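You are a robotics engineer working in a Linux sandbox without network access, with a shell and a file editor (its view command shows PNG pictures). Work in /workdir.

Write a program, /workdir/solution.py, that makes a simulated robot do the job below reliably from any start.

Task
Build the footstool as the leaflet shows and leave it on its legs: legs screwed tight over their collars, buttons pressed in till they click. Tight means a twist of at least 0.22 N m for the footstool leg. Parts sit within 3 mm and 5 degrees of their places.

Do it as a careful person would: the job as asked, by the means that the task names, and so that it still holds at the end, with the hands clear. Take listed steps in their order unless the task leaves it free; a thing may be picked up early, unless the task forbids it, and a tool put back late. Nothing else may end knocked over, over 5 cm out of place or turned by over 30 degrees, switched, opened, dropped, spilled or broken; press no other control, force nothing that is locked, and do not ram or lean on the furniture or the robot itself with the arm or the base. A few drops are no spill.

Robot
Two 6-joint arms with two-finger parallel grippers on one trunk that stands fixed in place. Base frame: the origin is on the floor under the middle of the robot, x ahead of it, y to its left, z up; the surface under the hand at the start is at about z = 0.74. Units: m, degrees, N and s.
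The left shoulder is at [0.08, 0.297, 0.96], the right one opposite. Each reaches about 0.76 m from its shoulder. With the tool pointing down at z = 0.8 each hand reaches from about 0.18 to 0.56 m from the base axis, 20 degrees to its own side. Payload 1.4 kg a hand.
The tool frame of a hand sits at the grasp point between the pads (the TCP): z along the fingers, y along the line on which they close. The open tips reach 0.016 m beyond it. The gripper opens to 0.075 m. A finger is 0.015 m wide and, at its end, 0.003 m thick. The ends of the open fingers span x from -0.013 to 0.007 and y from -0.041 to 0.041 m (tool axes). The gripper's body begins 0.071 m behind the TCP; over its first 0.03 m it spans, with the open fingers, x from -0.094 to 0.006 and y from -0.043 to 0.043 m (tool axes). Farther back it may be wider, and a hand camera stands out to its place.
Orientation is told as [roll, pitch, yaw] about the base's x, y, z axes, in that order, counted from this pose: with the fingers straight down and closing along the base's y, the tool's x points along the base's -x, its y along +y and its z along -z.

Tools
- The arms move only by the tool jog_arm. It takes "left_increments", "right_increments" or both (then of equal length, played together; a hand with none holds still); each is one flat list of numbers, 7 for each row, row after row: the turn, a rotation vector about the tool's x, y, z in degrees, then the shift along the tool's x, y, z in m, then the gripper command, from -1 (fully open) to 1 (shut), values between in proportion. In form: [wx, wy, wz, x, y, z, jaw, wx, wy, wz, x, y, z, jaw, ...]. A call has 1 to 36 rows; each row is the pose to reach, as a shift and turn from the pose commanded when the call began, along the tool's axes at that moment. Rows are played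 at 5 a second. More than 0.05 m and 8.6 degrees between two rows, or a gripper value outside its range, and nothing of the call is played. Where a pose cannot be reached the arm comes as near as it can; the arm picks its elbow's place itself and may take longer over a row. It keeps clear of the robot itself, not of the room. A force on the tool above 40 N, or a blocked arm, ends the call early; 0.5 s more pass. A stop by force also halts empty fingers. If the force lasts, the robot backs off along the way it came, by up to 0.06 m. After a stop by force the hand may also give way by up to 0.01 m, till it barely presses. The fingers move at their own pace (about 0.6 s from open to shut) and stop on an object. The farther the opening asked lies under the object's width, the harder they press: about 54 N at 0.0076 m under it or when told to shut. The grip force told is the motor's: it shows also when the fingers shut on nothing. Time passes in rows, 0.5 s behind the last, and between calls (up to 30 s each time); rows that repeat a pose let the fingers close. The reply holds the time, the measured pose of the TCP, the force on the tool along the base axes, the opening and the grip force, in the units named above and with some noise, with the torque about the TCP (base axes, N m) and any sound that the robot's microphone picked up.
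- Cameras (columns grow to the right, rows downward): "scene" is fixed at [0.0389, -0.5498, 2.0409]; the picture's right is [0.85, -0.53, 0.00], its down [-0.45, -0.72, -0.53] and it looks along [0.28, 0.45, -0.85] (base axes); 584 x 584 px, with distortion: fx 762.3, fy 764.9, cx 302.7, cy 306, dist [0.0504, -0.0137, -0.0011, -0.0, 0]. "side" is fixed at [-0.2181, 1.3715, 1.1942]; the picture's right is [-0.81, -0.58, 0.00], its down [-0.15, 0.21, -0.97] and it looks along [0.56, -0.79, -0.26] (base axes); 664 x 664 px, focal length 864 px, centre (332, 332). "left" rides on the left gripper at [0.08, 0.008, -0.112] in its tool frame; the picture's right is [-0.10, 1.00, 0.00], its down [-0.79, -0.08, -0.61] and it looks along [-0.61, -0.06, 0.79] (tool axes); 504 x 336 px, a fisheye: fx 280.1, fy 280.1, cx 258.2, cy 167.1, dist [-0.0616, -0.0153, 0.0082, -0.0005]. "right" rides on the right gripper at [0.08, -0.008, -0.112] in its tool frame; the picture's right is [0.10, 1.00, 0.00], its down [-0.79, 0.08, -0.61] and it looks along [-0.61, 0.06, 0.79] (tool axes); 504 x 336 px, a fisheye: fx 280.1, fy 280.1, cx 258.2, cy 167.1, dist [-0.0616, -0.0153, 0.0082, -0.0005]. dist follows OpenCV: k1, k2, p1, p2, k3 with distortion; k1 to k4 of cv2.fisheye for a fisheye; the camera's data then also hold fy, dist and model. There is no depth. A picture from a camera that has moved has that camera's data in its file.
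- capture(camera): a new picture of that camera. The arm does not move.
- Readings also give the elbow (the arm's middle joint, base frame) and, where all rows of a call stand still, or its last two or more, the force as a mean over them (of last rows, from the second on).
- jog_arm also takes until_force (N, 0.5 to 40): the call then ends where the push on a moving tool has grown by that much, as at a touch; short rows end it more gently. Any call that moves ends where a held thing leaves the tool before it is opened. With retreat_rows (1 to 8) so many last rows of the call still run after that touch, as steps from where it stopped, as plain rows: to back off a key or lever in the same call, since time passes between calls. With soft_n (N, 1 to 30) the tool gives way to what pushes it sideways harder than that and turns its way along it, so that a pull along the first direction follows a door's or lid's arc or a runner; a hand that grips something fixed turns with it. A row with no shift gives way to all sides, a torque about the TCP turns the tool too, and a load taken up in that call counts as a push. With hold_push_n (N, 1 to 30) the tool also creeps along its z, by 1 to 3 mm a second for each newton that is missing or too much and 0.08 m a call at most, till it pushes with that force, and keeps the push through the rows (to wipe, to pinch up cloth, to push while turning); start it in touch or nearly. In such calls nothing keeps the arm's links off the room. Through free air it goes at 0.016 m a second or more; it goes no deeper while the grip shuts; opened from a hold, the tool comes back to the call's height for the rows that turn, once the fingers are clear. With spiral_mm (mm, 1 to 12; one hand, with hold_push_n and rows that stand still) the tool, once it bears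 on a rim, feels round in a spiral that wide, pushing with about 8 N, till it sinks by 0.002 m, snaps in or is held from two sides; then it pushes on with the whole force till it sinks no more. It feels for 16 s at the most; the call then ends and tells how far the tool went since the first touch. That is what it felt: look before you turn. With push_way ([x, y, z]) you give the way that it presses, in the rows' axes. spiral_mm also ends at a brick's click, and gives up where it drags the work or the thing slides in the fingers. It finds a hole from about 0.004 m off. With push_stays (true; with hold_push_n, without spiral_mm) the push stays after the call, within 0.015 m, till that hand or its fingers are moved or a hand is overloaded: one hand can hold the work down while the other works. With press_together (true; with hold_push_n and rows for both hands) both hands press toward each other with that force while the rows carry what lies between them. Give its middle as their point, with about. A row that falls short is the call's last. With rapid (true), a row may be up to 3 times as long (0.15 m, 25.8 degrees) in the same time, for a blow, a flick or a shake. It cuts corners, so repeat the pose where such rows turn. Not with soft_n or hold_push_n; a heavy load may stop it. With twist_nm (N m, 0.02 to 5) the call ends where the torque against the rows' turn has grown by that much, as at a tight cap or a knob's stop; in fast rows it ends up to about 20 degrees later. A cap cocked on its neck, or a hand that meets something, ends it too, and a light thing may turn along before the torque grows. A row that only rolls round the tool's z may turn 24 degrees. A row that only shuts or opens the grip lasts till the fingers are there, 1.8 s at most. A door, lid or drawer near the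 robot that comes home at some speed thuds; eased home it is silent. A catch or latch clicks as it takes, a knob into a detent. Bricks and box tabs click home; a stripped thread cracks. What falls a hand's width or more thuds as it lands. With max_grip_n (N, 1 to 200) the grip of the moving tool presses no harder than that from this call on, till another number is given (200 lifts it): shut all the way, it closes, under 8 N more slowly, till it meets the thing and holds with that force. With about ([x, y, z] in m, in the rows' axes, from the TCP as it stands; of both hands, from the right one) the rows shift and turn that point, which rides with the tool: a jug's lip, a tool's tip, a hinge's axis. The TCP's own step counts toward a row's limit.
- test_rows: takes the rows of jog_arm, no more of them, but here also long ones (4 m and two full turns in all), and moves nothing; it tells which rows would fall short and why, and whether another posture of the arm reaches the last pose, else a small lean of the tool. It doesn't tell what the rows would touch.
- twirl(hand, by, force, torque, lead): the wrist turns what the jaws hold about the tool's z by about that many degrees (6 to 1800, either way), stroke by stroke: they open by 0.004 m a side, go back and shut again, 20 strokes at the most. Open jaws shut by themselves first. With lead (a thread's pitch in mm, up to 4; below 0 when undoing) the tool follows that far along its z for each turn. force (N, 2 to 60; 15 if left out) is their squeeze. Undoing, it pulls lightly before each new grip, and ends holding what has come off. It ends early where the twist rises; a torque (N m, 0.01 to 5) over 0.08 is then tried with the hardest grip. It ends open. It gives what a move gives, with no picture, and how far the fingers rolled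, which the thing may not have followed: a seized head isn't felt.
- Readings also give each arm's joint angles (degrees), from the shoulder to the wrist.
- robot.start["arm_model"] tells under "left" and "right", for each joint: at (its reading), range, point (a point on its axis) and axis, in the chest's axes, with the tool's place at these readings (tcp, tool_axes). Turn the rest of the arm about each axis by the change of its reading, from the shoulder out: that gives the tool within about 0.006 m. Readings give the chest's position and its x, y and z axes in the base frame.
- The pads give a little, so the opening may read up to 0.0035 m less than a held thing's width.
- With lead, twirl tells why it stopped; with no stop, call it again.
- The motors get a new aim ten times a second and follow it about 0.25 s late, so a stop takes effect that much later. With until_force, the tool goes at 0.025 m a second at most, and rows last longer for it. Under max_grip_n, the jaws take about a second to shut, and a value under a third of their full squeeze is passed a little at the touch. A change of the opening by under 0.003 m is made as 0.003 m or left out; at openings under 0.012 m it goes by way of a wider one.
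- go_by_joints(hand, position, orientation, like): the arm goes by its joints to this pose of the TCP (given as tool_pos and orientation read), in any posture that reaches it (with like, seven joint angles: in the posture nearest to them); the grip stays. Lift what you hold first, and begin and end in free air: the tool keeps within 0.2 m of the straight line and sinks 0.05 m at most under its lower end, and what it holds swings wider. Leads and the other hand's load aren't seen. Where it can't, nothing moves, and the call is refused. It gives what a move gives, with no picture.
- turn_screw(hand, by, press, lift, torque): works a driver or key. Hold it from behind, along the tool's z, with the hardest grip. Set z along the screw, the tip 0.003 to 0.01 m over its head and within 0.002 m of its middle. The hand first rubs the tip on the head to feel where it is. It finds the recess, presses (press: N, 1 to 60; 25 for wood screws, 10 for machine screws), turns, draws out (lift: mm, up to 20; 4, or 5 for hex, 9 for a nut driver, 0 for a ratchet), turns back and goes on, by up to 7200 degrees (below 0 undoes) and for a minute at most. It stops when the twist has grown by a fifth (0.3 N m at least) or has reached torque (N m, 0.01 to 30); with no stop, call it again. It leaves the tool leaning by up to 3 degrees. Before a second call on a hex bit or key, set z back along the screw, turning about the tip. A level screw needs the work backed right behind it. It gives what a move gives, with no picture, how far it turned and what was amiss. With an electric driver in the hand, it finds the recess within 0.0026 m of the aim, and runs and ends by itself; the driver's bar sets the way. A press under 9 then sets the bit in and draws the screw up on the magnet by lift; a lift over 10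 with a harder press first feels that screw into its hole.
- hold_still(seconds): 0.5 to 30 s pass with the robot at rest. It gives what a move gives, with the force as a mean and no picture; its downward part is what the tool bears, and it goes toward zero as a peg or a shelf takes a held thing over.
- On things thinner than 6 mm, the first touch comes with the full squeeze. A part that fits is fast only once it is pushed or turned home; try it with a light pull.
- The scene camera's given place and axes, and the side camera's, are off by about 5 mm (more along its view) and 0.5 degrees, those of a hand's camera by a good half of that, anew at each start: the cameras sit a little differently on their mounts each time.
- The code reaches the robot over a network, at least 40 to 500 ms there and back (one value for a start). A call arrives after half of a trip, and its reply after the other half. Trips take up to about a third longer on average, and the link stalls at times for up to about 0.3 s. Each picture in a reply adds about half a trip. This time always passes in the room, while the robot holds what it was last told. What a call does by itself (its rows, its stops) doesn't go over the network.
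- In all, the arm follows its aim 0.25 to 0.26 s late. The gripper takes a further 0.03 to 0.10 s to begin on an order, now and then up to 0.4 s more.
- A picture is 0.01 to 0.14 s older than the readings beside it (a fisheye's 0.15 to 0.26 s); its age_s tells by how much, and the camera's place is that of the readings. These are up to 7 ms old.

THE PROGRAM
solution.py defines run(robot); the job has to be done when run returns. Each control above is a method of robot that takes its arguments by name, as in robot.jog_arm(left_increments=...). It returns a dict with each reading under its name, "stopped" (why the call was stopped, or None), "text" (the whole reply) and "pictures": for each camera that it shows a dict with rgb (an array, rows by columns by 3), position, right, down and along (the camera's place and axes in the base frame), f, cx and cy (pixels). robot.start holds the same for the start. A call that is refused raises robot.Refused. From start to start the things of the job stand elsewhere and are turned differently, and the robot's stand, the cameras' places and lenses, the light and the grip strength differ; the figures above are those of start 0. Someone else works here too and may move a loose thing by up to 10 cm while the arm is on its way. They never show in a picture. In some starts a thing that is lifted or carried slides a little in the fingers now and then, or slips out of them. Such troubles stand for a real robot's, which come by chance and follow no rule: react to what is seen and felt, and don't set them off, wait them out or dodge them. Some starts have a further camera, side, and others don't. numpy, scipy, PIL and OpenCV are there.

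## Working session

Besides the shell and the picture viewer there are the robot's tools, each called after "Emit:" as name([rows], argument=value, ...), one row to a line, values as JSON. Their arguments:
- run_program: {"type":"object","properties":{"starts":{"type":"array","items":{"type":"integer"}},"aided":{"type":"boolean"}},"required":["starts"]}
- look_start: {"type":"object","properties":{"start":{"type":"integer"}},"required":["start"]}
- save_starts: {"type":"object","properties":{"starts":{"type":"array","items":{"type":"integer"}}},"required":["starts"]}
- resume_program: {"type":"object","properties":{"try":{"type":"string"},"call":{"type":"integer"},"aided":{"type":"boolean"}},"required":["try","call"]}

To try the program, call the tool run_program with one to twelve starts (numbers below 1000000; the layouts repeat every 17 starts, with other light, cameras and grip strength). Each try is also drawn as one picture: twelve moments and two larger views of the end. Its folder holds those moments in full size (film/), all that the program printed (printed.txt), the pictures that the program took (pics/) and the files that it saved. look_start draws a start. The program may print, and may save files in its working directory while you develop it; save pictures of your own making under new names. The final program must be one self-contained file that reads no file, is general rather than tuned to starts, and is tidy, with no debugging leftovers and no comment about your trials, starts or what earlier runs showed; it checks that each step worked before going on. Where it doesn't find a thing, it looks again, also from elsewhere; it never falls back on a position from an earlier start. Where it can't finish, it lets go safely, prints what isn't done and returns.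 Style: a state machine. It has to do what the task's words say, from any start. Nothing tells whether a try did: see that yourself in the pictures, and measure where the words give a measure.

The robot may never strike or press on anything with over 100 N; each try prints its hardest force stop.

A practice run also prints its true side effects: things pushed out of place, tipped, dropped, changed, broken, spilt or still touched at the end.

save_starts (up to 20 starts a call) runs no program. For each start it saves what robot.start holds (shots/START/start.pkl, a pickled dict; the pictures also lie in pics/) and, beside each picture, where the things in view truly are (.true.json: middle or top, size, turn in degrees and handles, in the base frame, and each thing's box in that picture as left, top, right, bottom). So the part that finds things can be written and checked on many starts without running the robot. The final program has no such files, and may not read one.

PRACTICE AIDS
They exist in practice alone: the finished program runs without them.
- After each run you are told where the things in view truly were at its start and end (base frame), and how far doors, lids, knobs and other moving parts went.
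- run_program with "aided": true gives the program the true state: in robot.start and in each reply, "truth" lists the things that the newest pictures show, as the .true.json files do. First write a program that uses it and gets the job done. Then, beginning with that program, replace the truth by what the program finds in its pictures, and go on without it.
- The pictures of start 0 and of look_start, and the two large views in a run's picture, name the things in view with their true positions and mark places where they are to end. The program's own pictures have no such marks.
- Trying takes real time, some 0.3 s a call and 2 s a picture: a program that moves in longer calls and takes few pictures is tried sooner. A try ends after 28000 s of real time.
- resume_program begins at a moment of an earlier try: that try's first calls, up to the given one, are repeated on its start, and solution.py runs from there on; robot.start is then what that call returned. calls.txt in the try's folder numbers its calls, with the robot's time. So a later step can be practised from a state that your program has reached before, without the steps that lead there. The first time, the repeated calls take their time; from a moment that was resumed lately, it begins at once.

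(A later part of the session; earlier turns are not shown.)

```bash
cd /workdir/dev; cat src/90_job.py
```

```text
# ---------------------------------------------------------------- the job

STATES = ("survey", "clear_bench", "collars", "draw_near", "legs", "turn_over", "slats", "pad", "buttons")
LEAFLET = {"collars": "putting the collars on", "legs": "screwing the legs on", "turn_over": "standing the stool up",
           "slats": "laying the slats in", "pad": "fitting the pad", "buttons": "pressing the buttons in"}


class Job(Handler):
    """The state machine. Each state does one step, checks it, and names the state that comes next."""

    PATIENCE, STEPS = 8, 150

    def run(self, state="survey"):
        for _ in range(self.STEPS):
            if state == "done" or self.setbacks > self.PATIENCE:
                break
            checkpoint(self, state)  # DEV
            try:
                if self.setbacks:
                    self.recover()
                if state != "survey":
                    self.take_stock()
                state, self.setbacks = getattr(self, "state_" + state)(), 0
            except self.troubles as trouble:
                print(f"{state}: {trouble}")
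                isinstance(trouble, Trouble) or print(traceback.format_exc())  # DEV
                self.setbacks += 1
        self.stand_back()
        self.report(state)

    def stand_back(self):
        """Put down whatever is still held and take the hands clear."""
        for self.setbacks in (1, self.PATIENCE):
            with suppress(*self.troubles):
                self.recover()
        for arm in self.arms * 2:
            with suppress(*self.troubles):
                self.park(arm)

    def report(self, state):
        silent = sum(not button.fast for button in self.world.fitted(BUTTON))
        if state != "done":
            print("Not done:", ", ".join(LEAFLET[name] for name in STATES[STATES.index(state):] if name in LEAFLET))
        elif silent:
            print(f"Not done: {silent} of the buttons did not click.")
        else:
            print("The footstool is built.")

    @property
    def frame(self):
        return self.loose(next(shape for shape in (FRAME, STOOL, FOOTSTOOL) if self.world.kit[shape]))[0]

    def loose(self, shape):
        """The parts of a shape that are still to be fitted; they are searched for if none is known."""
        if all(part.bearer for part in self.world.of(shape)):
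            self.search(shape)
        parts = [part for part in self.world.of(shape) if part.bearer is None]
        if not parts:
            raise Trouble(f"no further {shape.name} is to be seen")
        return parts

    def next_seat(self, shape, bearer):
        """The farthest seat for this shape that is still empty."""
        return max(self.world.open_seats(shape), default=None,
                   key=lambda seat: min(norm((bearer.pose @ seat)[:3, 3] - root) for root in ROOT.values()))

    def recover(self):
        """Empty the hands and draw them off."""
        for arm in self.arms:
            for way in (self.put_back, self.put_back, self.let_go_here):
                try:
                    if self.still_holds(arm):
                        arm.held.mishaps += 1
                        way(arm)
                except self.troubles as trouble:
                    print(f"recover: {trouble}")
            if Space(self.world, arm).room(arm.posture[None], arm.opening)[0] < 0.015:
                arm.follow([arm.posture], burden=np.zeros(3), free=False, rest=0)
                arm.grip(max(arm.jaw, arm.opening + 0.01))
                self.rise(arm, 0.05)

    def still_holds(self, arm):
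        if arm.held:
            arm.grip(0)
        if arm.held and arm.opening < 0.012:
            part, arm.held, arm.burden = arm.held, None, np.zeros(3)
            self.lose(part)
        return bool(arm.held)

    def put_back(self, arm):
        """Put the held part down on a free spot, or else about where it was taken from."""
        part, home = arm.held, self.homes[arm.held.shape]
        with suppress(Trouble):
            if Space(self.world, arm).room(arm.posture[None], arm.opening)[0] < 0.02:
                self.rise(arm, 0.02)
        if part.shape.radius < 0.1:
            lies = {BUTTON: [*TOPPLED.poses, *UPTURNED.poses], LEG: FALLEN.poses[::4], SLAT: FLAT.poses[::4]}.get(part.shape, [])
            stops = list(islice(self.free_spots(part, [arm]), 20 * (part.shape is not BUTTON)))
            for spot in islice(self.free_spots(part, [arm], size=part.shape.radius), 12):
                stops += [shifted(T, [*spot[:2, 3], TABLE]) for T in lies]
        else:
            stops = [moved(home, self.dice.normal(0, by, 6) * [1, 1, 0, 0, 0, 8]) for by in np.linspace(0, 0.04, 40)]
            skins = np.array([carry(T, part.shape.skin) for T in stops])
            stops = np.array(stops)[room_around(skins, np.zeros(1), Space(self.world, arm).bodies) > 4 * MM]
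        self.put_down(arm, next((T for T in stops if self.can_put(arm, T)), home))

    def can_put(self, arm, T):
        try:
            self.best_turn(arm, T, "put")
        except Trouble:
            return False
        return True

    def let_go_here(self, arm):
        """Lower the held part till it rests on whatever is below it, and open the fingers little by little."""
        part, height = arm.held, np.inf
        with suppress(Trouble):
            while arm.pose[2, 3] < height - 4 * MM:
                height = arm.pose[2, 3]
                self.lower(arm, 0.012)
            self.bear(arm, np.zeros(3))
        arm.held, arm.burden = None, np.zeros(3)
        self.lose(part)
        for opening in np.linspace(arm.opening, GRASPS[part.shape].opening, 4)[1:]:
            arm.grip(opening)
        arm.glide(arm.pose @ pose(0.05 * Z), 0.006, free=False, partly=True)

    def take_stock(self):
        """Find again whatever has not been where it was expected."""
        for part in [part for part in self.world.parts if part.misses > 1 and (part.bearer is None or part.shape is BUTTON)]:
            self.lose(part)
        if self.last_known:
            self.search(*KIT)

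    def state_survey(self):
        self.survey()
        self.loose(FRAME)
        return "clear_bench"

    def state_clear_bench(self):
        """Make room round the frame: the slats wait on the pad, the buttons farther off."""
        world, frame, pad = self.world, self.frame, self.loose(PAD)[0]
        bench = [obstacle(cone(-1, 1, 0.24, 0.24, frame.place))]
        if self.setbacks > self.PATIENCE // 2:
            return "collars"
        for button in world.of(BUTTON):
            on_collar = any(norm((button.place - collar.place)[:2]) < 0.036 for collar in world.of(COLLAR))
            if (on_collar or norm(button.place - frame.place) < 0.24) and self.put_aside(button, bench):
                return "clear_bench"
        for slat in world.of(SLAT):
            near = norm(slat.place - frame.place) < 0.24
            if slat.place[2] < pad.place[2] and (self.shove(slat) or self.lay_on(pad, slat) or near and self.put_aside(slat, bench)):
                return "clear_bench"
        return "collars"

    def lay_on(self, pad, slat):
        """Lay a slat on the pad, well away from the frame. Tells whether that could be done."""
        start, moves = self.holds(slat, slat.pose), []
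        lengthwise = pose(grid([-0.05, 0, 0.05], [-0.075, 0, 0.075], [0.028]), rz(np.pi / 2))
        for stop in pad.pose @ np.vstack([lengthwise, pose(grid(np.linspace(-0.1, 0.1, 6), [0], [0.028]))]):
            if room_around(carry(stop, SLAT.skin)[None], np.zeros(1), self.world.bodies(pad, slat))[0] > 0.03:
                move = self.link(slat, start, self.holds(slat, stop, "put", start))
                crowding = 5 * ramp(norm(stop[:3, 3] - self.frame.place), 0.38, 0.2)
                moves.append(move._replace(cost=move.cost + crowding, stop=stop))
        move = cheapest(moves)
        if np.isfinite(move.cost):
            self.shift(move)
        return np.isfinite(move.cost)

    def state_collars(self):
        frame = self.frame
        seat = self.next_seat(COLLAR, frame)
        if seat is None:
            return "draw_near"
        arm = self.fetch(self.loose(COLLAR), frame.pose @ seat)
        self.insert(arm, frame, seat, 0.0195)
        return "collars"

    def state_draw_near(self):
        move = Siting(self, self.frame).for_screwing()
        if move:
            self.shift(move)
        return "clear_bench" if move else "legs"

    def state_legs(self):
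        frame = self.frame
        for leg in self.world.fitted(LEG):
            if not leg.fast:
                Screwing(self, leg).run()
                return "legs"
        seat = self.next_seat(LEG, frame)
        if seat is None:
            self.world.unite(frame, STOOL)
            return "turn_over"
        legs = self.loose(LEG)
        fallen = [leg for leg in legs if lean(leg.pose) > 20 * DEG and self.setbacks < 3]
        arm = self.fetch(fallen or legs, frame.pose @ seat)
        self.insert(arm, frame, seat, 0.012, 4.5 * MM)
        return "legs"

    def state_turn_over(self):
        stool = self.frame
        siting, upright = Siting(self, stool), lean(stool.pose) < 3 * DEG
        move = siting.on_its_legs(self.loose(PAD)[0])
        if (move or upright) and self.clear_site(move.stop if move else stool.pose):
            return "turn_over"
        if upright and not move:
            print("rest", siting.rest_of_job(self.frame.pose), np.diff(siting.detail, prepend=0))  # DEV
            return "slats"
        if not move or self.setbacks == 3 and not upright:
            move = siting.on_its_side() or move or siting.turned_about()
        if move:
            self.shift(move)
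        elif not self.make_room(stool):
            raise Trouble("there is no room to turn the stool over")
        return "turn_over"

    def clear_site(self, T):
        """Move away a button that the pad would overhang, were the stool to stand here. Tells whether it did."""
        site, around = (prism(carry(T, PAD.corners + by * np.sign(PAD.corners)), 0, 2) for by in (0.05, 0.08))
        return self.setbacks < 4 and any(self.put_aside(button, [obstacle(around)])
                                         for button in self.world.of(BUTTON) if site.distance(button.place) < 0)

    def state_slats(self):
        stool = self.frame
        seat = self.next_seat(SLAT, stool)
        if seat is None:
            return "pad"
        arm = self.fetch(self.loose(SLAT), stool.pose @ seat)
        self.insert(arm, stool, seat, 0.012)
        return "slats"

    def state_pad(self):
        stool, pad = self.frame, self.loose(PAD)[0]
        goal = stool.pose @ SEATS[PAD][0]
        if is_seated(pad, stool):
            self.world.put(pad, stool, pose([*pad.place[:2], goal[2, 3]], rz(heading(pad.pose))), SEATED)
            self.world.unite(pad, FOOTSTOOL)
            return "buttons"
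        if self.shove(pad, goal):
            return "pad"
        move = Siting(self, pad).for_fitting(goal)
        if not move and self.plan(pad, goal).cost == np.inf:
            move = Siting(self, stool).on_its_legs(pad, anyhow=True)
        if move:
            self.shift(move)
        else:
            Padding(self, self.fetch([pad], goal), stool).run()
        return "pad"

    def state_buttons(self):
        stool = self.frame
        for button in self.world.fitted(BUTTON):
            if not button.fast and button.presses < 3:
                self.thumb(button)
                return "buttons"
        seat = self.next_seat(BUTTON, stool)
        if seat is None:
            return "done"
        arm = self.fetch(self.loose(BUTTON), stool.pose @ seat)
        button = arm.held
        self.insert(arm, stool, seat, 0.011)
        button.fast = arm.clicked()
        return "buttons"

    def thumb(self, button):
        """Press a button that stands in its hole home with the shut fingertips."""
        R = np.vstack([ALL_ROUND @ ry(pitch * DEG) for pitch in PITCHES])
        hands = pose(button.place + 0.011 * Z - R @ NIP, R)
        costs = {arm: stiff(arm, shifted(hands, 0.03 * Z)) + stiff(arm, hands) + lean(hands) for arm in self.arms}
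        arm = min(self.arms, key=lambda arm: costs[arm].min())
        hand = inv(button.pose) @ hands[costs[arm].argmin()]
        self.travel(arm, shifted(button.pose @ hand, 0.03 * Z), 0.0)
        self.world.doubt(button.bearer, SETTLED)
        self.make_sure(arm, button)
        arm.glide(shifted(button.pose @ hand, 5 * MM * Z))
        arm.nudge(NIP, button.place, MM)
        arm.heard, button.presses = [], button.presses + 1
        self.lower(arm, 7 * MM)
        self.press(arm, NIP - 0.007 * Z, (10, 16, 22, 27))
        button.fast = arm.clicked()
        self.rise(arm, 0.03)


def run(robot):
    Job(robot).run()
```

```bash
cd /workdir/dev; cat src/70_turn.py src/75_pad.py
```

```text
# ---------------------------------------------------------------- moving the frame and turning it over

ON_ITS_SIDE = 86.1 * DEG


def stretch(T, points, side="left"):
    """How far an arm has to reach for these points of a part, for each pose of it."""
    places = points @ np.swapaxes(T[..., :3, :3], -1, -2) + T[..., None, :3, 3]
    return norm((places - ROOT[side])[..., :2])


class Siting:
    """Finds where to set the frame or the stool down next, and how to hold it on the way."""

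    def __init__(self, handler, part):
        self.handler, self.world, self.part = handler, handler.world, part
        self.grasps = GRASPS[part.shape]
        self.start, self.shoving = handler.holds(part, part.pose), None
        self.top_only, self.edge_only, self.bottom_only = (
            dict.fromkeys(handler.arms, np.where(GRASPS[STOOL].all.back[:, :1] @ side > 0.5, 0, np.inf))
            for side in (Z, Y, -Z))

    def stands(self, roll, start=None):
        """Free poses on the table with this roll, and a cost for how crowded and hard to reach each is."""
        cells, steps = CHART[::4, ::4], 4 * CELL * np.arange(-22, 23)
        taken = np.float64(self.world.table.distance(cells) > 0)
        for shape, T in self.world.bodies(self.part, *self.world.family(self.part)) + self.world.fixtures:
            under = prism(carry(T, shape.corners), 0, 2).distance(cells) < 6 * MM
            taken += under * max(1, 40 / (1 + under.sum()))
        poses, costs = [], []
        for R in rz(np.arange(0, 360 if roll % np.pi else 180, 7.5) * DEG) @ rx(roll):
            corners = self.part.shape.corners @ R.T
            apart = prism(corners, -1, 1).distance(grid(steps, steps, [0])).reshape(len(steps), -1)
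            cost = cv2.filter2D(taken, -1, 100.0 * (apart < 0.012) + 0.01 * ramp(apart, 0.06, 0.015))[::2, ::2]
            poses.append(pose(cells[::2, ::2][cost < 3] - corners[:, 2].min() * Z, R))
            costs.append(cost[cost < 3])
        poses, costs = np.vstack(poses), np.concatenate(costs)
        costs += self.reach_costs(poses, self.grasps, start or self.start, "put")
        return poses[np.isfinite(costs)], costs[np.isfinite(costs)]

    def grasp_costs(self, arm, poses, grasps, rows, aim):
        """What each way to hold a part costs at each of these poses of one roll, by the joints' limits alone."""
        costs = np.full((len(rows), len(poses)), np.inf)
        for row, turn in np.ndindex(grasps.all.open.shape[:2]):
            grasp = grasps.all.pick((row, turn))
            if len(poses) and np.isfinite(rows[row]) and (poses[0] @ grasp.open)[2, 3] > poses[0, 2, 3] - 0.04:
                stages = ([poses @ (inv(poses[0]) @ T) for T in hands] for hands in grasps.stages(grasp, poses[0], aim))
                costs[row] = np.minimum(costs[row], grasps.strain(arm, grasp, *stages))
        return costs + (rows + grasps.costs / 2)[:, None]

    def reach_costs(self, poses, grasps, start, aim):
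        """For each of these poses, what the best grasp costs there and at the start."""
        return np.min([self.grasp_costs(arm, poses, grasps, costs.min(1), aim) for arm, costs in start.items()], (0, 1))

    def choose(self, poses, costs, outlook, count):
        """Weigh so many unlike poses, the likeliest first. Gives the best move for which there is a way."""
        moves = []
        for _ in range(4 * count):
            if len(moves) < count and np.isfinite(costs).any():
                T = poses[costs.argmin()]
                move = self.handler.link(self.part, self.start, self.handler.holds(self.part, T, "put", self.start))
                if np.isfinite(move.cost):
                    move = move._replace(cost=move.cost + costs.min() / 2 + outlook(T), stop=T)
                moves += [move] * bool(np.isfinite(move.cost))
                costs[norm((poses - T) @ [0.2, 0, 0, 1]) + norm((poses - T) @ [-0.2, 0, 0, 1]) < 0.06] = np.inf
        self.moves = moves  # DEV
        return next(filter(self.has_way, sorted(moves, key=lambda move: move.cost)[:8]), Move(np.inf))

    def has_way(self, move):
        grasps, space = self.grasps, Space(self.world, move.arm, [self.part], alone=True)
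        space.load = carry(inv(move.grasp.shut), self.part.shape.skin)
        space.burden = grasps.weight, carry(inv(move.grasp.shut), grasps.centre)
        turned = move.grasp.at(grasps.turns)
        last = turned.pick(grasps.cramped(space, turned, move.stop, "put").argmin())
        ends = grasps.stages(move.grasp, self.part.pose, "taken")[1][1], grasps.stages(last, move.stop, "put")[1][1]
        try:
            space.route(*move.arm.reach(np.array(ends)), move.width)
        except Trouble:
            return False
        return True

    def for_screwing(self):
        """A move of the bare frame to where its bolts and, later, a rail are within easy reach, if that is worth it."""
        def strain(poses):
            out = stretch(poses, BOLTS)
            later = np.max([self.reach_costs(poses @ pose(R=rz(by)), GRASPS[STOOL], self.bottom_only, "taken")
                            for by in both(8 * DEG)], 0)
            return np.sum(1.5 * ramp(out, 0.44, 0.6) + 2 * ramp(out, 0.3, 0.2), -1) + np.minimum(later, 8)

        poses, costs = self.stands(np.pi)
        move = self.choose(poses, costs + strain(poses), lambda T: strain(T[None])[0], 5)
        gain = move.cost < np.inf and strain(self.part.pose[None]) - strain(move.stop[None])
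        return move if gain > 0.65 else None

    def on_its_side(self):
        """A move that lays the stool on its side, so that a hand gets at the edge of its upper rail."""
        def by_the_edge(T):
            return 2 * least(self.handler.holds(self.part, T, among=self.edge_only))

        poses, costs = self.stands(ON_ITS_SIDE)
        move = self.choose(poses, costs + self.reach_costs(poses, self.grasps, self.edge_only, "taken"), by_the_edge, 40)
        return move if np.isfinite(move.cost) else None

    def turned_about(self):
        """A move that leaves the stool legs up, but so that a hand can take it on to its side from there."""
        def onward(T):
            return least(self.handler.holds(self.part, T, among=useful))

        sides, costs = self.stands(ON_ITS_SIDE, self.bottom_only)
        costs += self.reach_costs(sides, self.grasps, self.edge_only, "taken")
        useful = {arm: (self.grasp_costs(arm, sides, self.grasps, rows.min(1), "put") + costs).min(1, keepdims=True, initial=np.inf)
                  for arm, rows in self.bottom_only.items()}
        poses, costs = self.stands(np.pi)
        later = [self.reach_costs(poses @ pose(R=rz(by)), self.grasps, useful, "taken") for by in both(5 * DEG)]
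        costs[norm((poses - self.part.pose) @ [0.2, 0, 0, 1]) < 0.025] = np.inf
        move = self.choose(poses, costs + np.max(later, 0), onward, 8)
        return move if np.isfinite(move.cost) else None

    def on_its_legs(self, pad, anyhow=False):
        """A move that stands the stool where the rest of the job is easiest, if that is worth it or asked for anyhow."""
        def outlook(T):
            return min(self.rest_of_job(T), np.inf if upright else 12 + least(self.handler.holds(self.part, T, among=self.top_only)))

        upright = lean(self.part.pose) < 3 * DEG
        self.shoving = Shoving(self.handler, pad)
        as_it_is = self.rest_of_job(self.part.pose) if upright and not anyhow else np.inf
        if as_it_is < 7:
            return None
        poses, costs = self.stands(0.0)
        padding = self.reach_costs(poses @ shifted(SEATS[PAD][0], 0.024 * Z), GRASPS[PAD], self.shoving.eventual_holds(), "fitted")
        costs[anyhow & (np.abs(poses[:, :3, 0] @ self.part.pose[:3, 0]) > 0.98)] = np.inf
        move = self.choose(poses, costs + self.buttoning(poses) + np.minimum(padding, 20), outlook, 40)
        return move if move.cost < np.inf and (not upright or self.rest_of_job(move.stop) + 3 < as_it_is) else None

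    def for_fitting(self, goal):
        """A move of the pad to where a hand can take it on to its seat, if that is better than going there directly."""
        def onward(T):
            return handler.link(self.part, handler.holds(self.part, T, among=end), end).cost

        handler = self.handler
        end = handler.fits(self.part, goal)
        direct = handler.link(self.part, self.start, end).cost
        if direct < 18:
            return None
        poses, costs = self.stands(0.0)
        move = self.choose(poses, costs + self.reach_costs(poses, self.grasps, end, "taken"), onward, 12)
        return move if move.cost < direct else None

    def buttoning(self, T):
        """A cost for poses of the stool with far-off button holes, or with buttons close by its legs."""
        out = np.minimum(stretch(T, PAD.holes), stretch(T, PAD.holes, "right") + 0.03)
        buttons = np.array([button.pose[:, 3] for button in self.world.of(BUTTON)]).reshape(-1, 4)
        beside = (np.abs(inv(T) @ buttons.T)[..., :2, :] - [[0.15], [0.11]]).max(-2)
        return (np.sum(0.6 * ramp(out, 0.46, 0.6) + 12 * ramp(out, 0.56, 0.64) + ramp(out, 0.27, 0.2), -1)
                + np.sum(3 * ramp(beside, 0.1, 0.02) ** 2, -1))

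    def rest_of_job(self, T):
        """What it costs to fit the remaining parts with the stool at this pose."""
        handler, total = self.handler, self.buttoning(T)
        now, self.part.local = self.part.local, T
        self.detail = [total]  # DEV
        for slat in [slat for slat in self.world.of(SLAT) if slat.bearer is None]:
            start = handler.holds(slat, slat.pose)
            total += np.mean([min(handler.link(slat, start, end).cost, min(least(start), 8) + min(least(end), 30) + RELAY_COST)
                              for end in (handler.fits(slat, T @ seat) for seat in SEATS[SLAT])])
            self.detail.append(total)  # DEV
        for pad in self.world.of(PAD):
            end = handler.fits(pad, T @ SEATS[PAD][0])
            directly = handler.onward(pad, pad.pose, end)
            total += directly if directly < 8 else min(directly, max(self.shoving.best(end, 4).cost + 1, 8), 50)
            self.detail.append(total)  # DEV
        self.part.local = now
        return total


# ---------------------------------------------------------------- fitting the pad

def is_seated(pad, stool):
    """Whether the pad lies flat on the frame, as it does only with all its dowels in their holes."""
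    off = pad.place - (stool.pose @ SEATS[PAD][0])[:3, 3]
    return off[2] < 2.5 * MM and norm(off) < 0.015 and lean(pad.pose) < 2.5 * DEG


class Padding:
    """Sets the held pad's dowels into the frame's holes, the one farthest from the hand first."""

    TILT = 2.3 * DEG

    def __init__(self, handler, arm, stool):
        self.handler, self.world, self.arm, self.pad, self.stool = handler, handler.world, arm, arm.held, stool
        lifted = handler.best_turn(arm, shifted(stool.pose @ SEATS[PAD][0], 0.024 * Z))
        self.seat = inv(stool.pose) @ shifted(lifted, -0.024 * Z)
        tips = DOWELS + PAD.foot
        self.onlooker, self.dowel = None, tips[(tips @ arm.move.grasp.back).argmin()]

    @property
    def back(self):
        return self.arm.move.grasp.at(self.stool.pose @ self.seat).back

    def over_seat(self, height, tilt=TILT):
        """The hand's pose with the pad's far dowel this high over its seat, and the near side raised by a tilt."""
        T = shifted(self.stool.pose @ self.seat, height * Z)
        tip = carry(T, self.dowel)
        return pose(tip, rot(tilt * cross(self.back, Z))) @ shifted(T, -tip) @ inv(self.pad.local)

    def is_down(self, within):
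        off = gap(self.stool.pose @ self.seat, self.pad.pose)
        print("pad", off / U6, self.arm.force, true_gap(self))  # DEV
        return off[2] < within and norm(off[:2]) < 4 * MM or is_seated(self.pad, self.stool)

    def watch(self):
        """The hand that holds the pad sees it only edge on; the other hand's camera has the last word."""
        if self.arm.held:
            self.handler.check_hold(self.arm, self.stool)
            self.is_down(0)  # DEV
            self.world.doubt(self.pad, SLID * [3, 0.5, 3, 0.2, 1.5, 0.2])
        return self.onlooker and self.handler.look(self.onlooker, self.pad, self.stool)

    def hover(self):
        arm = self.arm
        for height in (0.022, 0.016):
            self.watch()
            self.is_down(0)  # DEV
            arm.settle(self.over_seat(height), MM, carry(self.pad.local, self.dowel), partly=True)

    def rub(self, width):
        """Bear on the far dowel and zigzag across its hole; once it is in, the pad turns about it."""
        arm, start, weight = self.arm, self.over_seat(2 * MM), GRASPS[PAD].weight
        arm.glide(start, 0.003, burden=0.75 * weight, free=False, partly=True)
        self.handler.rub(arm, start, unit(start[:3, 2] * [1, 1, 0]), width, lambda: self.is_down(7.5 * MM))
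        arm.glide(self.over_seat(0.0, 0.5 * DEG), 0.003, burden=0.3 * weight, free=False, partly=True)
        self.world.doubt(self.stool, 2 * NUDGED)
        self.world.doubt(self.pad, 0.5 * SLID)

    def let_go(self):
        """Open the hand so that its lower finger stays where it is, and draw that out from under the pad."""
        arm, pad = self.arm, self.pad
        arm.held = None
        self.world.put(pad, None, self.stool.pose @ self.seat, 6 * SEATED)
        arm.glide(shifted(arm.pose, 6 * MM * Z), 0.003, jaw=arm.opening + 0.012, burden=np.zeros(3), free=False, partly=True)
        arm.glide(shifted(arm.pose, 0.034 * self.back), 0.004, free=False, partly=True)
        arm.settle(shifted(pad.pose @ arm.move.grasp.entry, -2 * MM * Z), 8 * MM, partly=True)
        self.handler.rise(arm, 0.04)
        self.world.doubt(self.stool, 2 * NUDGED)
        if not (self.watch() and is_seated(pad, self.stool)):
            self.handler.inspect(pad, 0.15)
        self.is_down(0)  # DEV

    def run(self):
        arm = self.arm
        self.handler.travel(arm, self.over_seat(0.045))
        with suppress(Trouble):
            other, T = self.handler.vantage(self.stool.place + 0.03 * Z, 0.2, slant=50 * DEG)
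            self.handler.travel(other, T, OPEN)
            self.onlooker = other
        for width in (4 * MM, 6 * MM, 5 * MM, 8 * MM):
            self.hover()
            self.rub(width)
            self.watch()
            if self.is_down(5.5 * MM):
                self.let_go()
                break
            arm.glide(self.over_seat(0.02), 0.004, burden=GRASPS[PAD].weight, partly=True)
        if arm.held or not is_seated(self.pad, self.stool):
            raise Trouble(f"the dowels of the {self.pad} do not go in")
```

```bash
cd /workdir/dev; sed -n 1,330p src/60_handle.py
```

```text
# ---------------------------------------------------------------- taking hold and letting go

class Grasp(NamedTuple):
    """Poses of a hand in a part's frame: before it shuts, once it is shut, and where it comes from and goes back to.
    Where the part reaches up to the wrist, the last joint has to stay turned to one side (+1 or -1)."""
    open: np.ndarray
    shut: np.ndarray
    entry: np.ndarray
    side: int = 0

    def at(self, T):
        return Grasp(T @ self.open, T @ self.shut, T @ self.entry, self.side + 0 * (T @ self.open)[..., 0, 0])

    def pick(self, index):
        return Grasp(*(hands[index] for hands in self))

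    @property
    def back(self):
        return unit((self.entry - self.open)[..., :3, 3])


class Grasps:
    """The ways to hold a kind of part: a row for each way, a column for each like turn of the part."""

    def __init__(self, shape, turns, opening, squeeze, mass, lift, centre=np.zeros(3)):
        self.shape, self.turns, self.opening, self.squeeze = shape, pose(R=turns), opening, squeeze
        self.weight, self.lift, self.centre = -9.81 * mass * Z, lift, centre
        self.all = Grasp(*np.zeros((3, 0, len(turns), 4, 4)), np.zeros((0, len(turns))))
        self.widths = self.costs = self.fitting_costs = np.zeros(0)
        self.bulky = shape in (STOOL, PAD)

    def add(self, grasp, width, cost, fitting_cost=0.0):
        self.all = Grasp(*(np.vstack([old, [new]]) for old, new in zip(self.all, grasp.at(self.turns))))
        self.widths, self.costs = np.r_[self.widths, width], np.r_[self.costs, cost]
        self.fitting_costs = np.r_[self.fitting_costs, fitting_cost]

    def nip(self, width, level, pitches, by_tips=True, at=np.eye(4), skew=0, roll=0, cost=0, fitting_cost=0, side=0):
        """Nip at a level, or with the fingers' lowest corner on it, tilted about the closing line."""
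        for pitch in np.array(pitches) * DEG:
            rise, R = by_tips * 0.007 * (np.cos(pitch) + abs(np.sin(pitch))), ry(pitch) @ rz(roll)
            T = pose((level + rise) * Z - R @ NIP, R)
            entry = at @ shifted(T, self.lift * Z)
            self.add(Grasp(at @ pose(R=rz(skew)) @ T, at @ T, entry, side), width, cost + pitch ** 2 + max(pitch, 0),
                     fitting_cost + 4 * ramp(abs(pitch), 28 * DEG, 55 * DEG))
        return self

    def placed(self, grasp, T):
        """A grasp's poses with the part at this pose. Small parts, however they lie, are taken from above."""
        hands = grasp.at(T)
        if self.shape is STOOL:
            steeper = tipping(STOOL, T, hands.back) @ hands.entry
            return hands._replace(entry=pose(hands.entry[..., :3, 3], steeper[..., :3, :3]))
        return hands if self.bulky else hands._replace(entry=shifted(hands.open, self.lift * Z))

    def stages(self, grasp, T, aim):
        """The hand's poses, empty and laden, where the part is to be "taken" from a pose, or "put" or "fitted" there."""
        hands = self.placed(grasp, T)
        empty = hands.open if aim == "taken" or aim == "put" and self.shape is PAD else hands.shut
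        laden, entries = hands.shut, [hands.entry]
        if self.bulky and aim != "fitted":
            laden = tipping(self.shape, T, hands.back) @ laden
            if self.shape is PAD:
                entries = [shifted(hands.entry, up * Z) for up in (4 * MM, 0.04, 0.08)]
            elif aim == "put":
                empty = tipping(self.shape, T, hands.back, TIP / 2) @ empty
        return [shifted(empty, 4 * MM * Z), *entries], [shifted(laden, up * Z) for up in (4 * MM, 0.035)]

    def strain(self, arm, grasp, empty, laden):
        """A cost for stages near the joints' limits; infinite out of reach."""
        centres = (inv(grasp.shut) @ np.r_[self.centre, 1])[..., :3]
        others = [stiff(arm, T) for T in empty[1:]] + [stiff(arm, T, self.weight, centres) for T in laden[1 - self.bulky:]]
        wrist = np.any(grasp.side) and grasp.side * (grasp.side * 52 * DEG - arm.reach(laden[0])[..., 5]) > 0
        return stiff(arm, empty[0]) + np.max(others, 0) + np.where(wrist, np.inf, 0)

    def cramped(self, space, grasp, T, aim):
        """A cost for grasps that come near the joints' limits or other things; infinite if they are barred."""
        empty, laden = self.stages(grasp, T, aim)
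        costs = self.strain(space.arm, grasp, empty, laden) + 20 * empty[0][..., 2, 1] ** 2 * (not self.bulky)
        if self.shape is PAD and aim == "fitted":  # It may sag in the fingers, which the wrist has to make up for.
            sagged = [laden[0] @ pose(R=turn(axis, angle)) for axis in range(3) for angle in both(4.5 * DEG)]
            centres = inv(grasp.shut)[..., :3, 3]
            costs += np.minimum(np.max([stiff(space.arm, hand, self.weight, centres) for hand in sagged], 0), 9)
        if aim == "taken" and self.shape.radius < 0.1:
            eyes = (empty[1] @ space.arm.errors.drawn_mount)[..., :3, 3]
            costs += 5 * hidden(T[:3, 3], eyes.reshape(-1, 3), space.bodies, 0.0).reshape(costs.shape)
        for stage in empty + laden * self.bulky:
            some = np.isfinite(costs)
            room = space.room(space.arm.reach(stage[some]), self.opening, load=False)
            costs[some] += np.where(room > 1.5 * MM, 4 * ramp(room, 5 * MM, 0), np.inf)
        some = np.isfinite(costs)
        for stage in empty[:2] * bool(some.any()):
            costs[some] += huddled(space.arm, stage[some], self.opening)
        return costs


def rail_grasps(shape):
    """The frame is held across a long rail, from below. Between its legs the hand has little play;
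    then the rail may also be held from its outer edge or its top."""
    grasps = Grasps(shape, END_FOR_END, 0.06, 200, *((0.68, 0.04) if shape is FRAME else (1.1, 0.05, -0.022 * Z)))
    for R in END_FOR_END:
        below = pose(0.08 * Y, rx(np.pi) @ R)
        if shape is FRAME:
            grasps.nip(0.04, -0.0105, PITCHES[:-3], at=below)
        else:
            for side in (1, -1):
                for pitch, aside in ((10, -0.018), (15, -0.03)):
                    grasps.nip(0.04, -0.0105, [pitch], at=below @ pose(aside * X), cost=-40 * aside, side=side)
            grasps.nip(0.025, -0.034, PITCHES[:-2], at=pose(0.1 * Y, rx(-np.pi / 2) @ R))
            grasps.nip(0.04, -0.016, PITCHES[:-2], at=pose(0.08 * Y, R))
    return grasps


def slat_grasps():
    """A slat is held across its width. Fingers that come askew turn it straight as they shut."""
    grasps = Grasps(SLAT, END_FOR_END, 0.07, 200, 0.04, 0.04)
    for along, skew, _ in grid([-0.06, -0.03, 0, 0.03, 0.06], [-32, 0, 32], [0]):
        grasps.nip(0.04, -0.004, PITCHES, at=pose(along * (0.8 if skew else 1) * Y, rz(np.pi / 2)), skew=skew * DEG,
                   cost=(along / 0.04) ** 2 + (skew / 20) ** 2)
    return grasps


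def edge_grasps(depth):
    """The pad is held by an edge, with one finger slid this deep into the gap that its dowels leave."""
    def hand(pitch, slant, roll, aside, opening, level):
        R = ry(pitch * DEG) @ rx(slant * DEG) @ rz(roll * DEG)
        tips = grid(both(0.007), [(opening / 2 + 0.003) * np.sign(roll)], [-0.016]) @ R.T
        return pose([depth, aside, level] - np.r_[tips[:, :2].mean(0), tips[:, 2].min()], R)

    grasps, hull = Grasps(PAD, END_FOR_END, OPEN, 200, 0.5, depth + 0.028), PAD.hull()
    for side, asides, cost in ((pose(-0.1495 * X), [-0.06, 0, 0.06], 1.0),
                               (pose(-0.11 * Y, rz(np.pi / 2)), [-0.1, -0.06, 0, 0.06, 0.1], 0.0)):
        for slant, roll, aside in grid(np.arange(-50, 51, 10), both(90), asides):
            for pitch, steep in ((-71, 0), (-65, 3)):
                T = hand(pitch, slant, roll, aside, OPEN, -0.0315)
                grasp = Grasp(T, hand(-90, slant, roll, aside, 0.045, -0.0255), shifted(T, -grasps.lift * X))
                room = np.min(hull.distance(carry(side @ T, HAND_BALLS[:, :3])) - HAND_BALLS[:, 3])
                awkward = steep + (slant / 40) ** 2 + (aside / 0.065) ** 2 + 6 * ramp(room, 0.015, 0)
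                if room > 2 * MM:
                    grasps.add(grasp.at(side), 0.0455, cost + awkward)
    return grasps


PITCHES = (40, 30, 20, 10, 0, -10, -20, -28, -35, -40, -44, -48, -52)
GRASPS = {grasps.shape: grasps for grasps in (
    Grasps(COLLAR, ALL_ROUND, 0.056, 30, 0.05, 0.035).nip(0.042, -0.0027, PITCHES),
    Grasps(BUTTON, ALL_ROUND, 0.046, 25, 0.005, 0.035).nip(0.026, -0.005, PITCHES[:-2])
    .nip(0.026, -0.005, [-48], fitting_cost=3).nip(0.026, -0.005, (-52, -56), fitting_cost=6)
    .nip(0.0265, 0.003, (-58, -59.5), False, pose(-0.002 * X), roll=31 * DEG, fitting_cost=np.inf)
    .nip(0.026, 0, (-110, -90, -70, 70, 90, 110), False, fitting_cost=np.inf)
    .nip(0.026, -0.0027, (40, 20, 0, -20, -40, -48), at=pose(R=rx(np.pi)), cost=1, fitting_cost=np.inf),
    Grasps(LEG, ALL_ROUND, 0.047, 30, 0.07, 0.05).nip(0.032, 0.003, PITCHES, False)
    .nip(0.0275, 0.045, (0, -20, -40, -52, -60, -68, -75, -82), False, cost=0.3, fitting_cost=np.inf)
    .nip(0.032, 0.003, (-125, -105, -87, -68, 55, 70, 87, 105, 125), False, cost=0.3, fitting_cost=np.inf),
    slat_grasps(), rail_grasps(FRAME), rail_grasps(STOOL), edge_grasps(0.021))}
IN_HAND = np.r_[1.5 * MM, 0.7 * MM, 1.5 * MM, 1.2 * DEG, 3 * DEG, 1.2 * DEG]
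RELAY_COST = 1.5


class Move(NamedTuple):
    """A part is taken by a hand with a grasp; if it has to be passed on, it is put down at a stop."""
    cost: float
    part: Part = None
    arm: Arm = None
    grasp: Grasp = None
    width: float = None
    stop: np.ndarray = None


def least(costs):
    return min(grasps.min() for grasps in costs.values())


def cheapest(moves):
    return min(moves, key=lambda move: move.cost, default=Move(np.inf))


class Handler(Scout):
    """Picks parts up, passes them from hand to hand by way of the table, and puts them in place."""

    def holds(self, part, T, aim="taken", among=None, but=()):
        """For each arm, the cost of each grasp of the part, were it at this pose; infinite where among is."""
        grasps, costs = GRASPS[part.shape], {}
        for arm in self.arms:
            space = Space(self.world, arm, [part, *but] + self.world.of(SLAT) * (part.shape is PAD), alone=True)
            own = grasps.costs / 2 + (grasps.fitting_costs if aim == "fitted" else 0)
            rows = np.isfinite(own if among is None else own + among[arm].min(1))
            costs[arm] = np.full(grasps.all.open.shape[:2], np.inf)
            if rows.any():
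                costs[arm][rows] = own[rows, None] + grasps.cramped(space, grasps.all.pick(rows), T, aim)
        return costs

    def fits(self, part, T):
        return self.holds(part, shifted(T, 0.024 * Z * (part.shape is PAD)), "fitted")

    def link(self, part, start, end):
        """The best move between two poses, given the costs of the grasps at each."""
        moves, grasps = [], GRASPS[part.shape]
        for arm in self.arms:
            costs = start[arm] + end[arm].min(1)[:, None]
            costs = costs + max(part.mishaps, self.setbacks) * self.dice.uniform(0.5, 1.5, costs.shape)
            best = np.unravel_index(costs.argmin(), costs.shape)
            moves.append(Move(costs[best], part, arm, grasps.all.pick(best), grasps.widths[best[0]]))
        return cheapest(moves)

    def free_spots(self, part, arms, shunned=(), size=None):
        """Poses in which the part could stand on the table, the roomiest and handiest for these arms first."""
        world = self.world
        spots = CHART[::5, ::5].reshape(-1, 3) + 0.008 * Z
        spots = spots[world.table.distance(spots) < -0.035]
        size = size or norm(part.shape.corners[:, :2]).max()
        costs = 0.5 * norm(spots - part.place) + ramp(world.table.distance(spots), -0.09, -0.035)
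        for shape, T in [*world.bodies(part), *world.fixtures, *shunned]:
            height = carry(T, shape.corners)[:, 2].max() - TABLE
            room = prism(carry(T, shape.corners), 0, 2).distance(spots) - size
            costs += np.where(room > 0.016, 1.5 * ramp(room, 0.045 + 0.4 * min(height, 0.15), 0.01), np.inf)
        for arm in arms:
            out = norm((spots - ROOT[arm.side])[:, :2])
            costs += np.where(out < 0.67, 3 * ramp(out, 0.42, 0.67) ** 2 + 2 * ramp(out, 0.28, 0.18), np.inf)
        for _ in range(30):
            if not np.isfinite(costs.min()):
                return
            spot = spots[costs.argmin()]
            costs[norm(spots - spot) < 0.04] = np.inf
            yield pose([*spot[:2], TABLE - part.shape.corners[:, 2].min()], rz(heading(part.pose)))

    def relays(self, part, start, spots, end):
        """Moves that leave a part at one of these spots, fit to be taken on. A button would topple, so it is laid down."""
        for spot in spots if np.isfinite(least(start) + least(end)) else ():
            moves = []
            for stop in shifted(TOPPLED.poses, [*spot[:2, 3], TABLE]) if part.shape is BUTTON else [spot]:
                move = self.link(part, start, self.holds(part, stop, "put", start))
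                if np.isfinite(move.cost):
                    onward = self.link(part, self.holds(part, stop, among=end), end)
                    moves.append(move._replace(cost=move.cost + RELAY_COST + onward.cost, stop=stop))
            move = cheapest(moves)
            if np.isfinite(move.cost):
                rolled = [moved(move.stop, np.eye(6)[5] * by) for by in both(50 * DEG) if part.shape is BUTTON]
                yield move._replace(cost=move.cost + sum(1.5 * ramp(least(self.holds(part, T)), 3, 9) for T in rolled))

    def plan(self, part, goal):
        """The next move that takes the part toward a pose, directly if that can be done."""
        start, end = self.holds(part, part.pose), self.fits(part, goal)
        moves = [self.link(part, start, end)]
        if part.shape is PAD:
            return moves[0]
        giver, taker = (min(self.arms, key=lambda arm: costs[arm].min()) for costs in (start, end))
        if moves[0].cost > start[giver].min() + end[taker].min() + RELAY_COST + 1 + part.mishaps:
            moves += islice(self.relays(part, start, self.free_spots(part, {giver, taker}), end), 3)
        if cheapest(moves).cost > 18 and lean(part.pose) > 20 * DEG and np.isfinite(start[giver].min()):
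            moves.append(self.tumble(part, giver, start))
        if cheapest(moves).cost == np.inf > least(end):
            moves += islice(self.relays(part, start, self.free_spots(part, [giver]), start), 1)
        return cheapest(moves)

    def tumble(self, part, arm, start):
        """A move that stands a fallen part up, or lays it so that it can be stood up, or at least more nearly."""
        moves, grasps = [], GRASPS[part.shape]
        for spot in islice(self.free_spots(part, [arm], size=part.shape.radius), 0, 12, 3):
            standing = self.holds(part, spot, "put")
            moves.append(self.link(part, start, standing)._replace(stop=spot))
            for lie in (lie for lie in LIES if lie.shape is part.shape and 0 < lie.tilt < 100):
                for stop in shifted(grasps.turns[::4] @ lie.poses[0], [*spot[:2, 3], TABLE]):
                    move = self.link(part, start, self.holds(part, stop, "put", start))
                    if np.isfinite(move.cost):
                        onward = self.link(part, self.holds(part, stop, among=standing), standing).cost
                        moves.append(move._replace(cost=move.cost + min(onward + 2, 10 + 4 * lean(stop)), stop=stop))
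        move = cheapest(moves)
        return move._replace(cost=move.cost + 4)

    def fetch(self, parts, goal):
        """Get one of these parts into a hand that can take it to the goal. Gives that arm."""
        for _ in range(6):
            parts = sorted(parts, key=lambda part: norm(part.place - goal[:3, 3]) + 0.2 * part.mishaps)
            move = Move(np.inf)
            for part in parts:
                move = cheapest([move, self.plan(part, goal)])
                if move.cost < 7:
                    break
            if move.cost > 7 and (self.make_room(move.part or parts[0]) or self.shove(move.part or parts[0])):
                continue
            if not np.isfinite(move.cost):
                break
            print("fetch", move.part, move.arm.side, "cost %.1f" % move.cost, "pitch %.0f" % (lean(move.grasp.open) / DEG), move.stop is not None and move.stop[:3, 3])  # DEV
            self.pick(move)
            if move.stop is None:
                return move.arm
            self.put_down(move.arm, move.stop)
            parts = [move.part]
        self.lose(parts[0])
        raise Trouble(f"no hand can bring the {parts[0]} to its place")

    def shift(self, move):
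        print("shift", move.part, move.arm.side, "cost %.1f" % move.cost, "pitch %.0f" % (lean(move.grasp.open) / DEG), move.stop[:3, 3], "%.0f" % (heading(move.stop) / DEG))  # DEV
        self.pick(move)
        self.put_down(move.arm, move.stop)

    def make_room(self, part):
        """Move a loose neighbour away if it badly hinders the best grasp of a part. Tells whether it did."""
        small = [other for other in self.world.parts
                 if other is not part and other.bearer is None and other.shape.radius < 0.1]
        free = self.holds(part, part.pose, but=small)
        if not least(free) + 2.5 < least(self.holds(part, part.pose)) + part.mishaps:
            return False
        move = self.link(part, free, free)
        middles, radii = arm_balls(move.arm, move.arm.reach(part.pose @ move.grasp.open)[None], OPEN)
        rooms = {other: room_around(middles, radii, [(other.shape, other.pose)])[0] for other in small}
        shunned = [obstacle(prism(middles[0, :-LINK_COUNT], 0, 1))]
        return any(self.put_aside(other, shunned) or self.shove(other)
                   for other in sorted(small, key=rooms.get) if rooms[other] < 0.015)

    def put_aside(self, part, shunned):
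        """Move a part to a free spot outside the shunned bodies. Tells whether that could be done."""
        start = self.holds(part, part.pose)
        arm = min(self.arms, key=lambda arm: start[arm].min())
        move = next(self.relays(part, start, self.free_spots(part, [arm], shunned), start), None)
        if move:
            self.shift(move)
        return bool(move)

    def onward(self, part, T, end):
        """What the best grasp costs to take a part from this pose, given what each costs where it is to go."""
        start = self.holds(part, T, among=end)
        return least({arm: start[arm].min(1) + end[arm].min(1) for arm in self.arms})

    def shove(self, part, goal=None):
        """Shove a part that no hand can take well to where one can. Tells whether that was called for."""
        end = dict.fromkeys(self.arms, np.zeros((1, 1))) if goal is None else self.fits(part, goal)
        as_it_is = self.onward(part, part.pose, end) - self.shoved[part.shape] / 2
```

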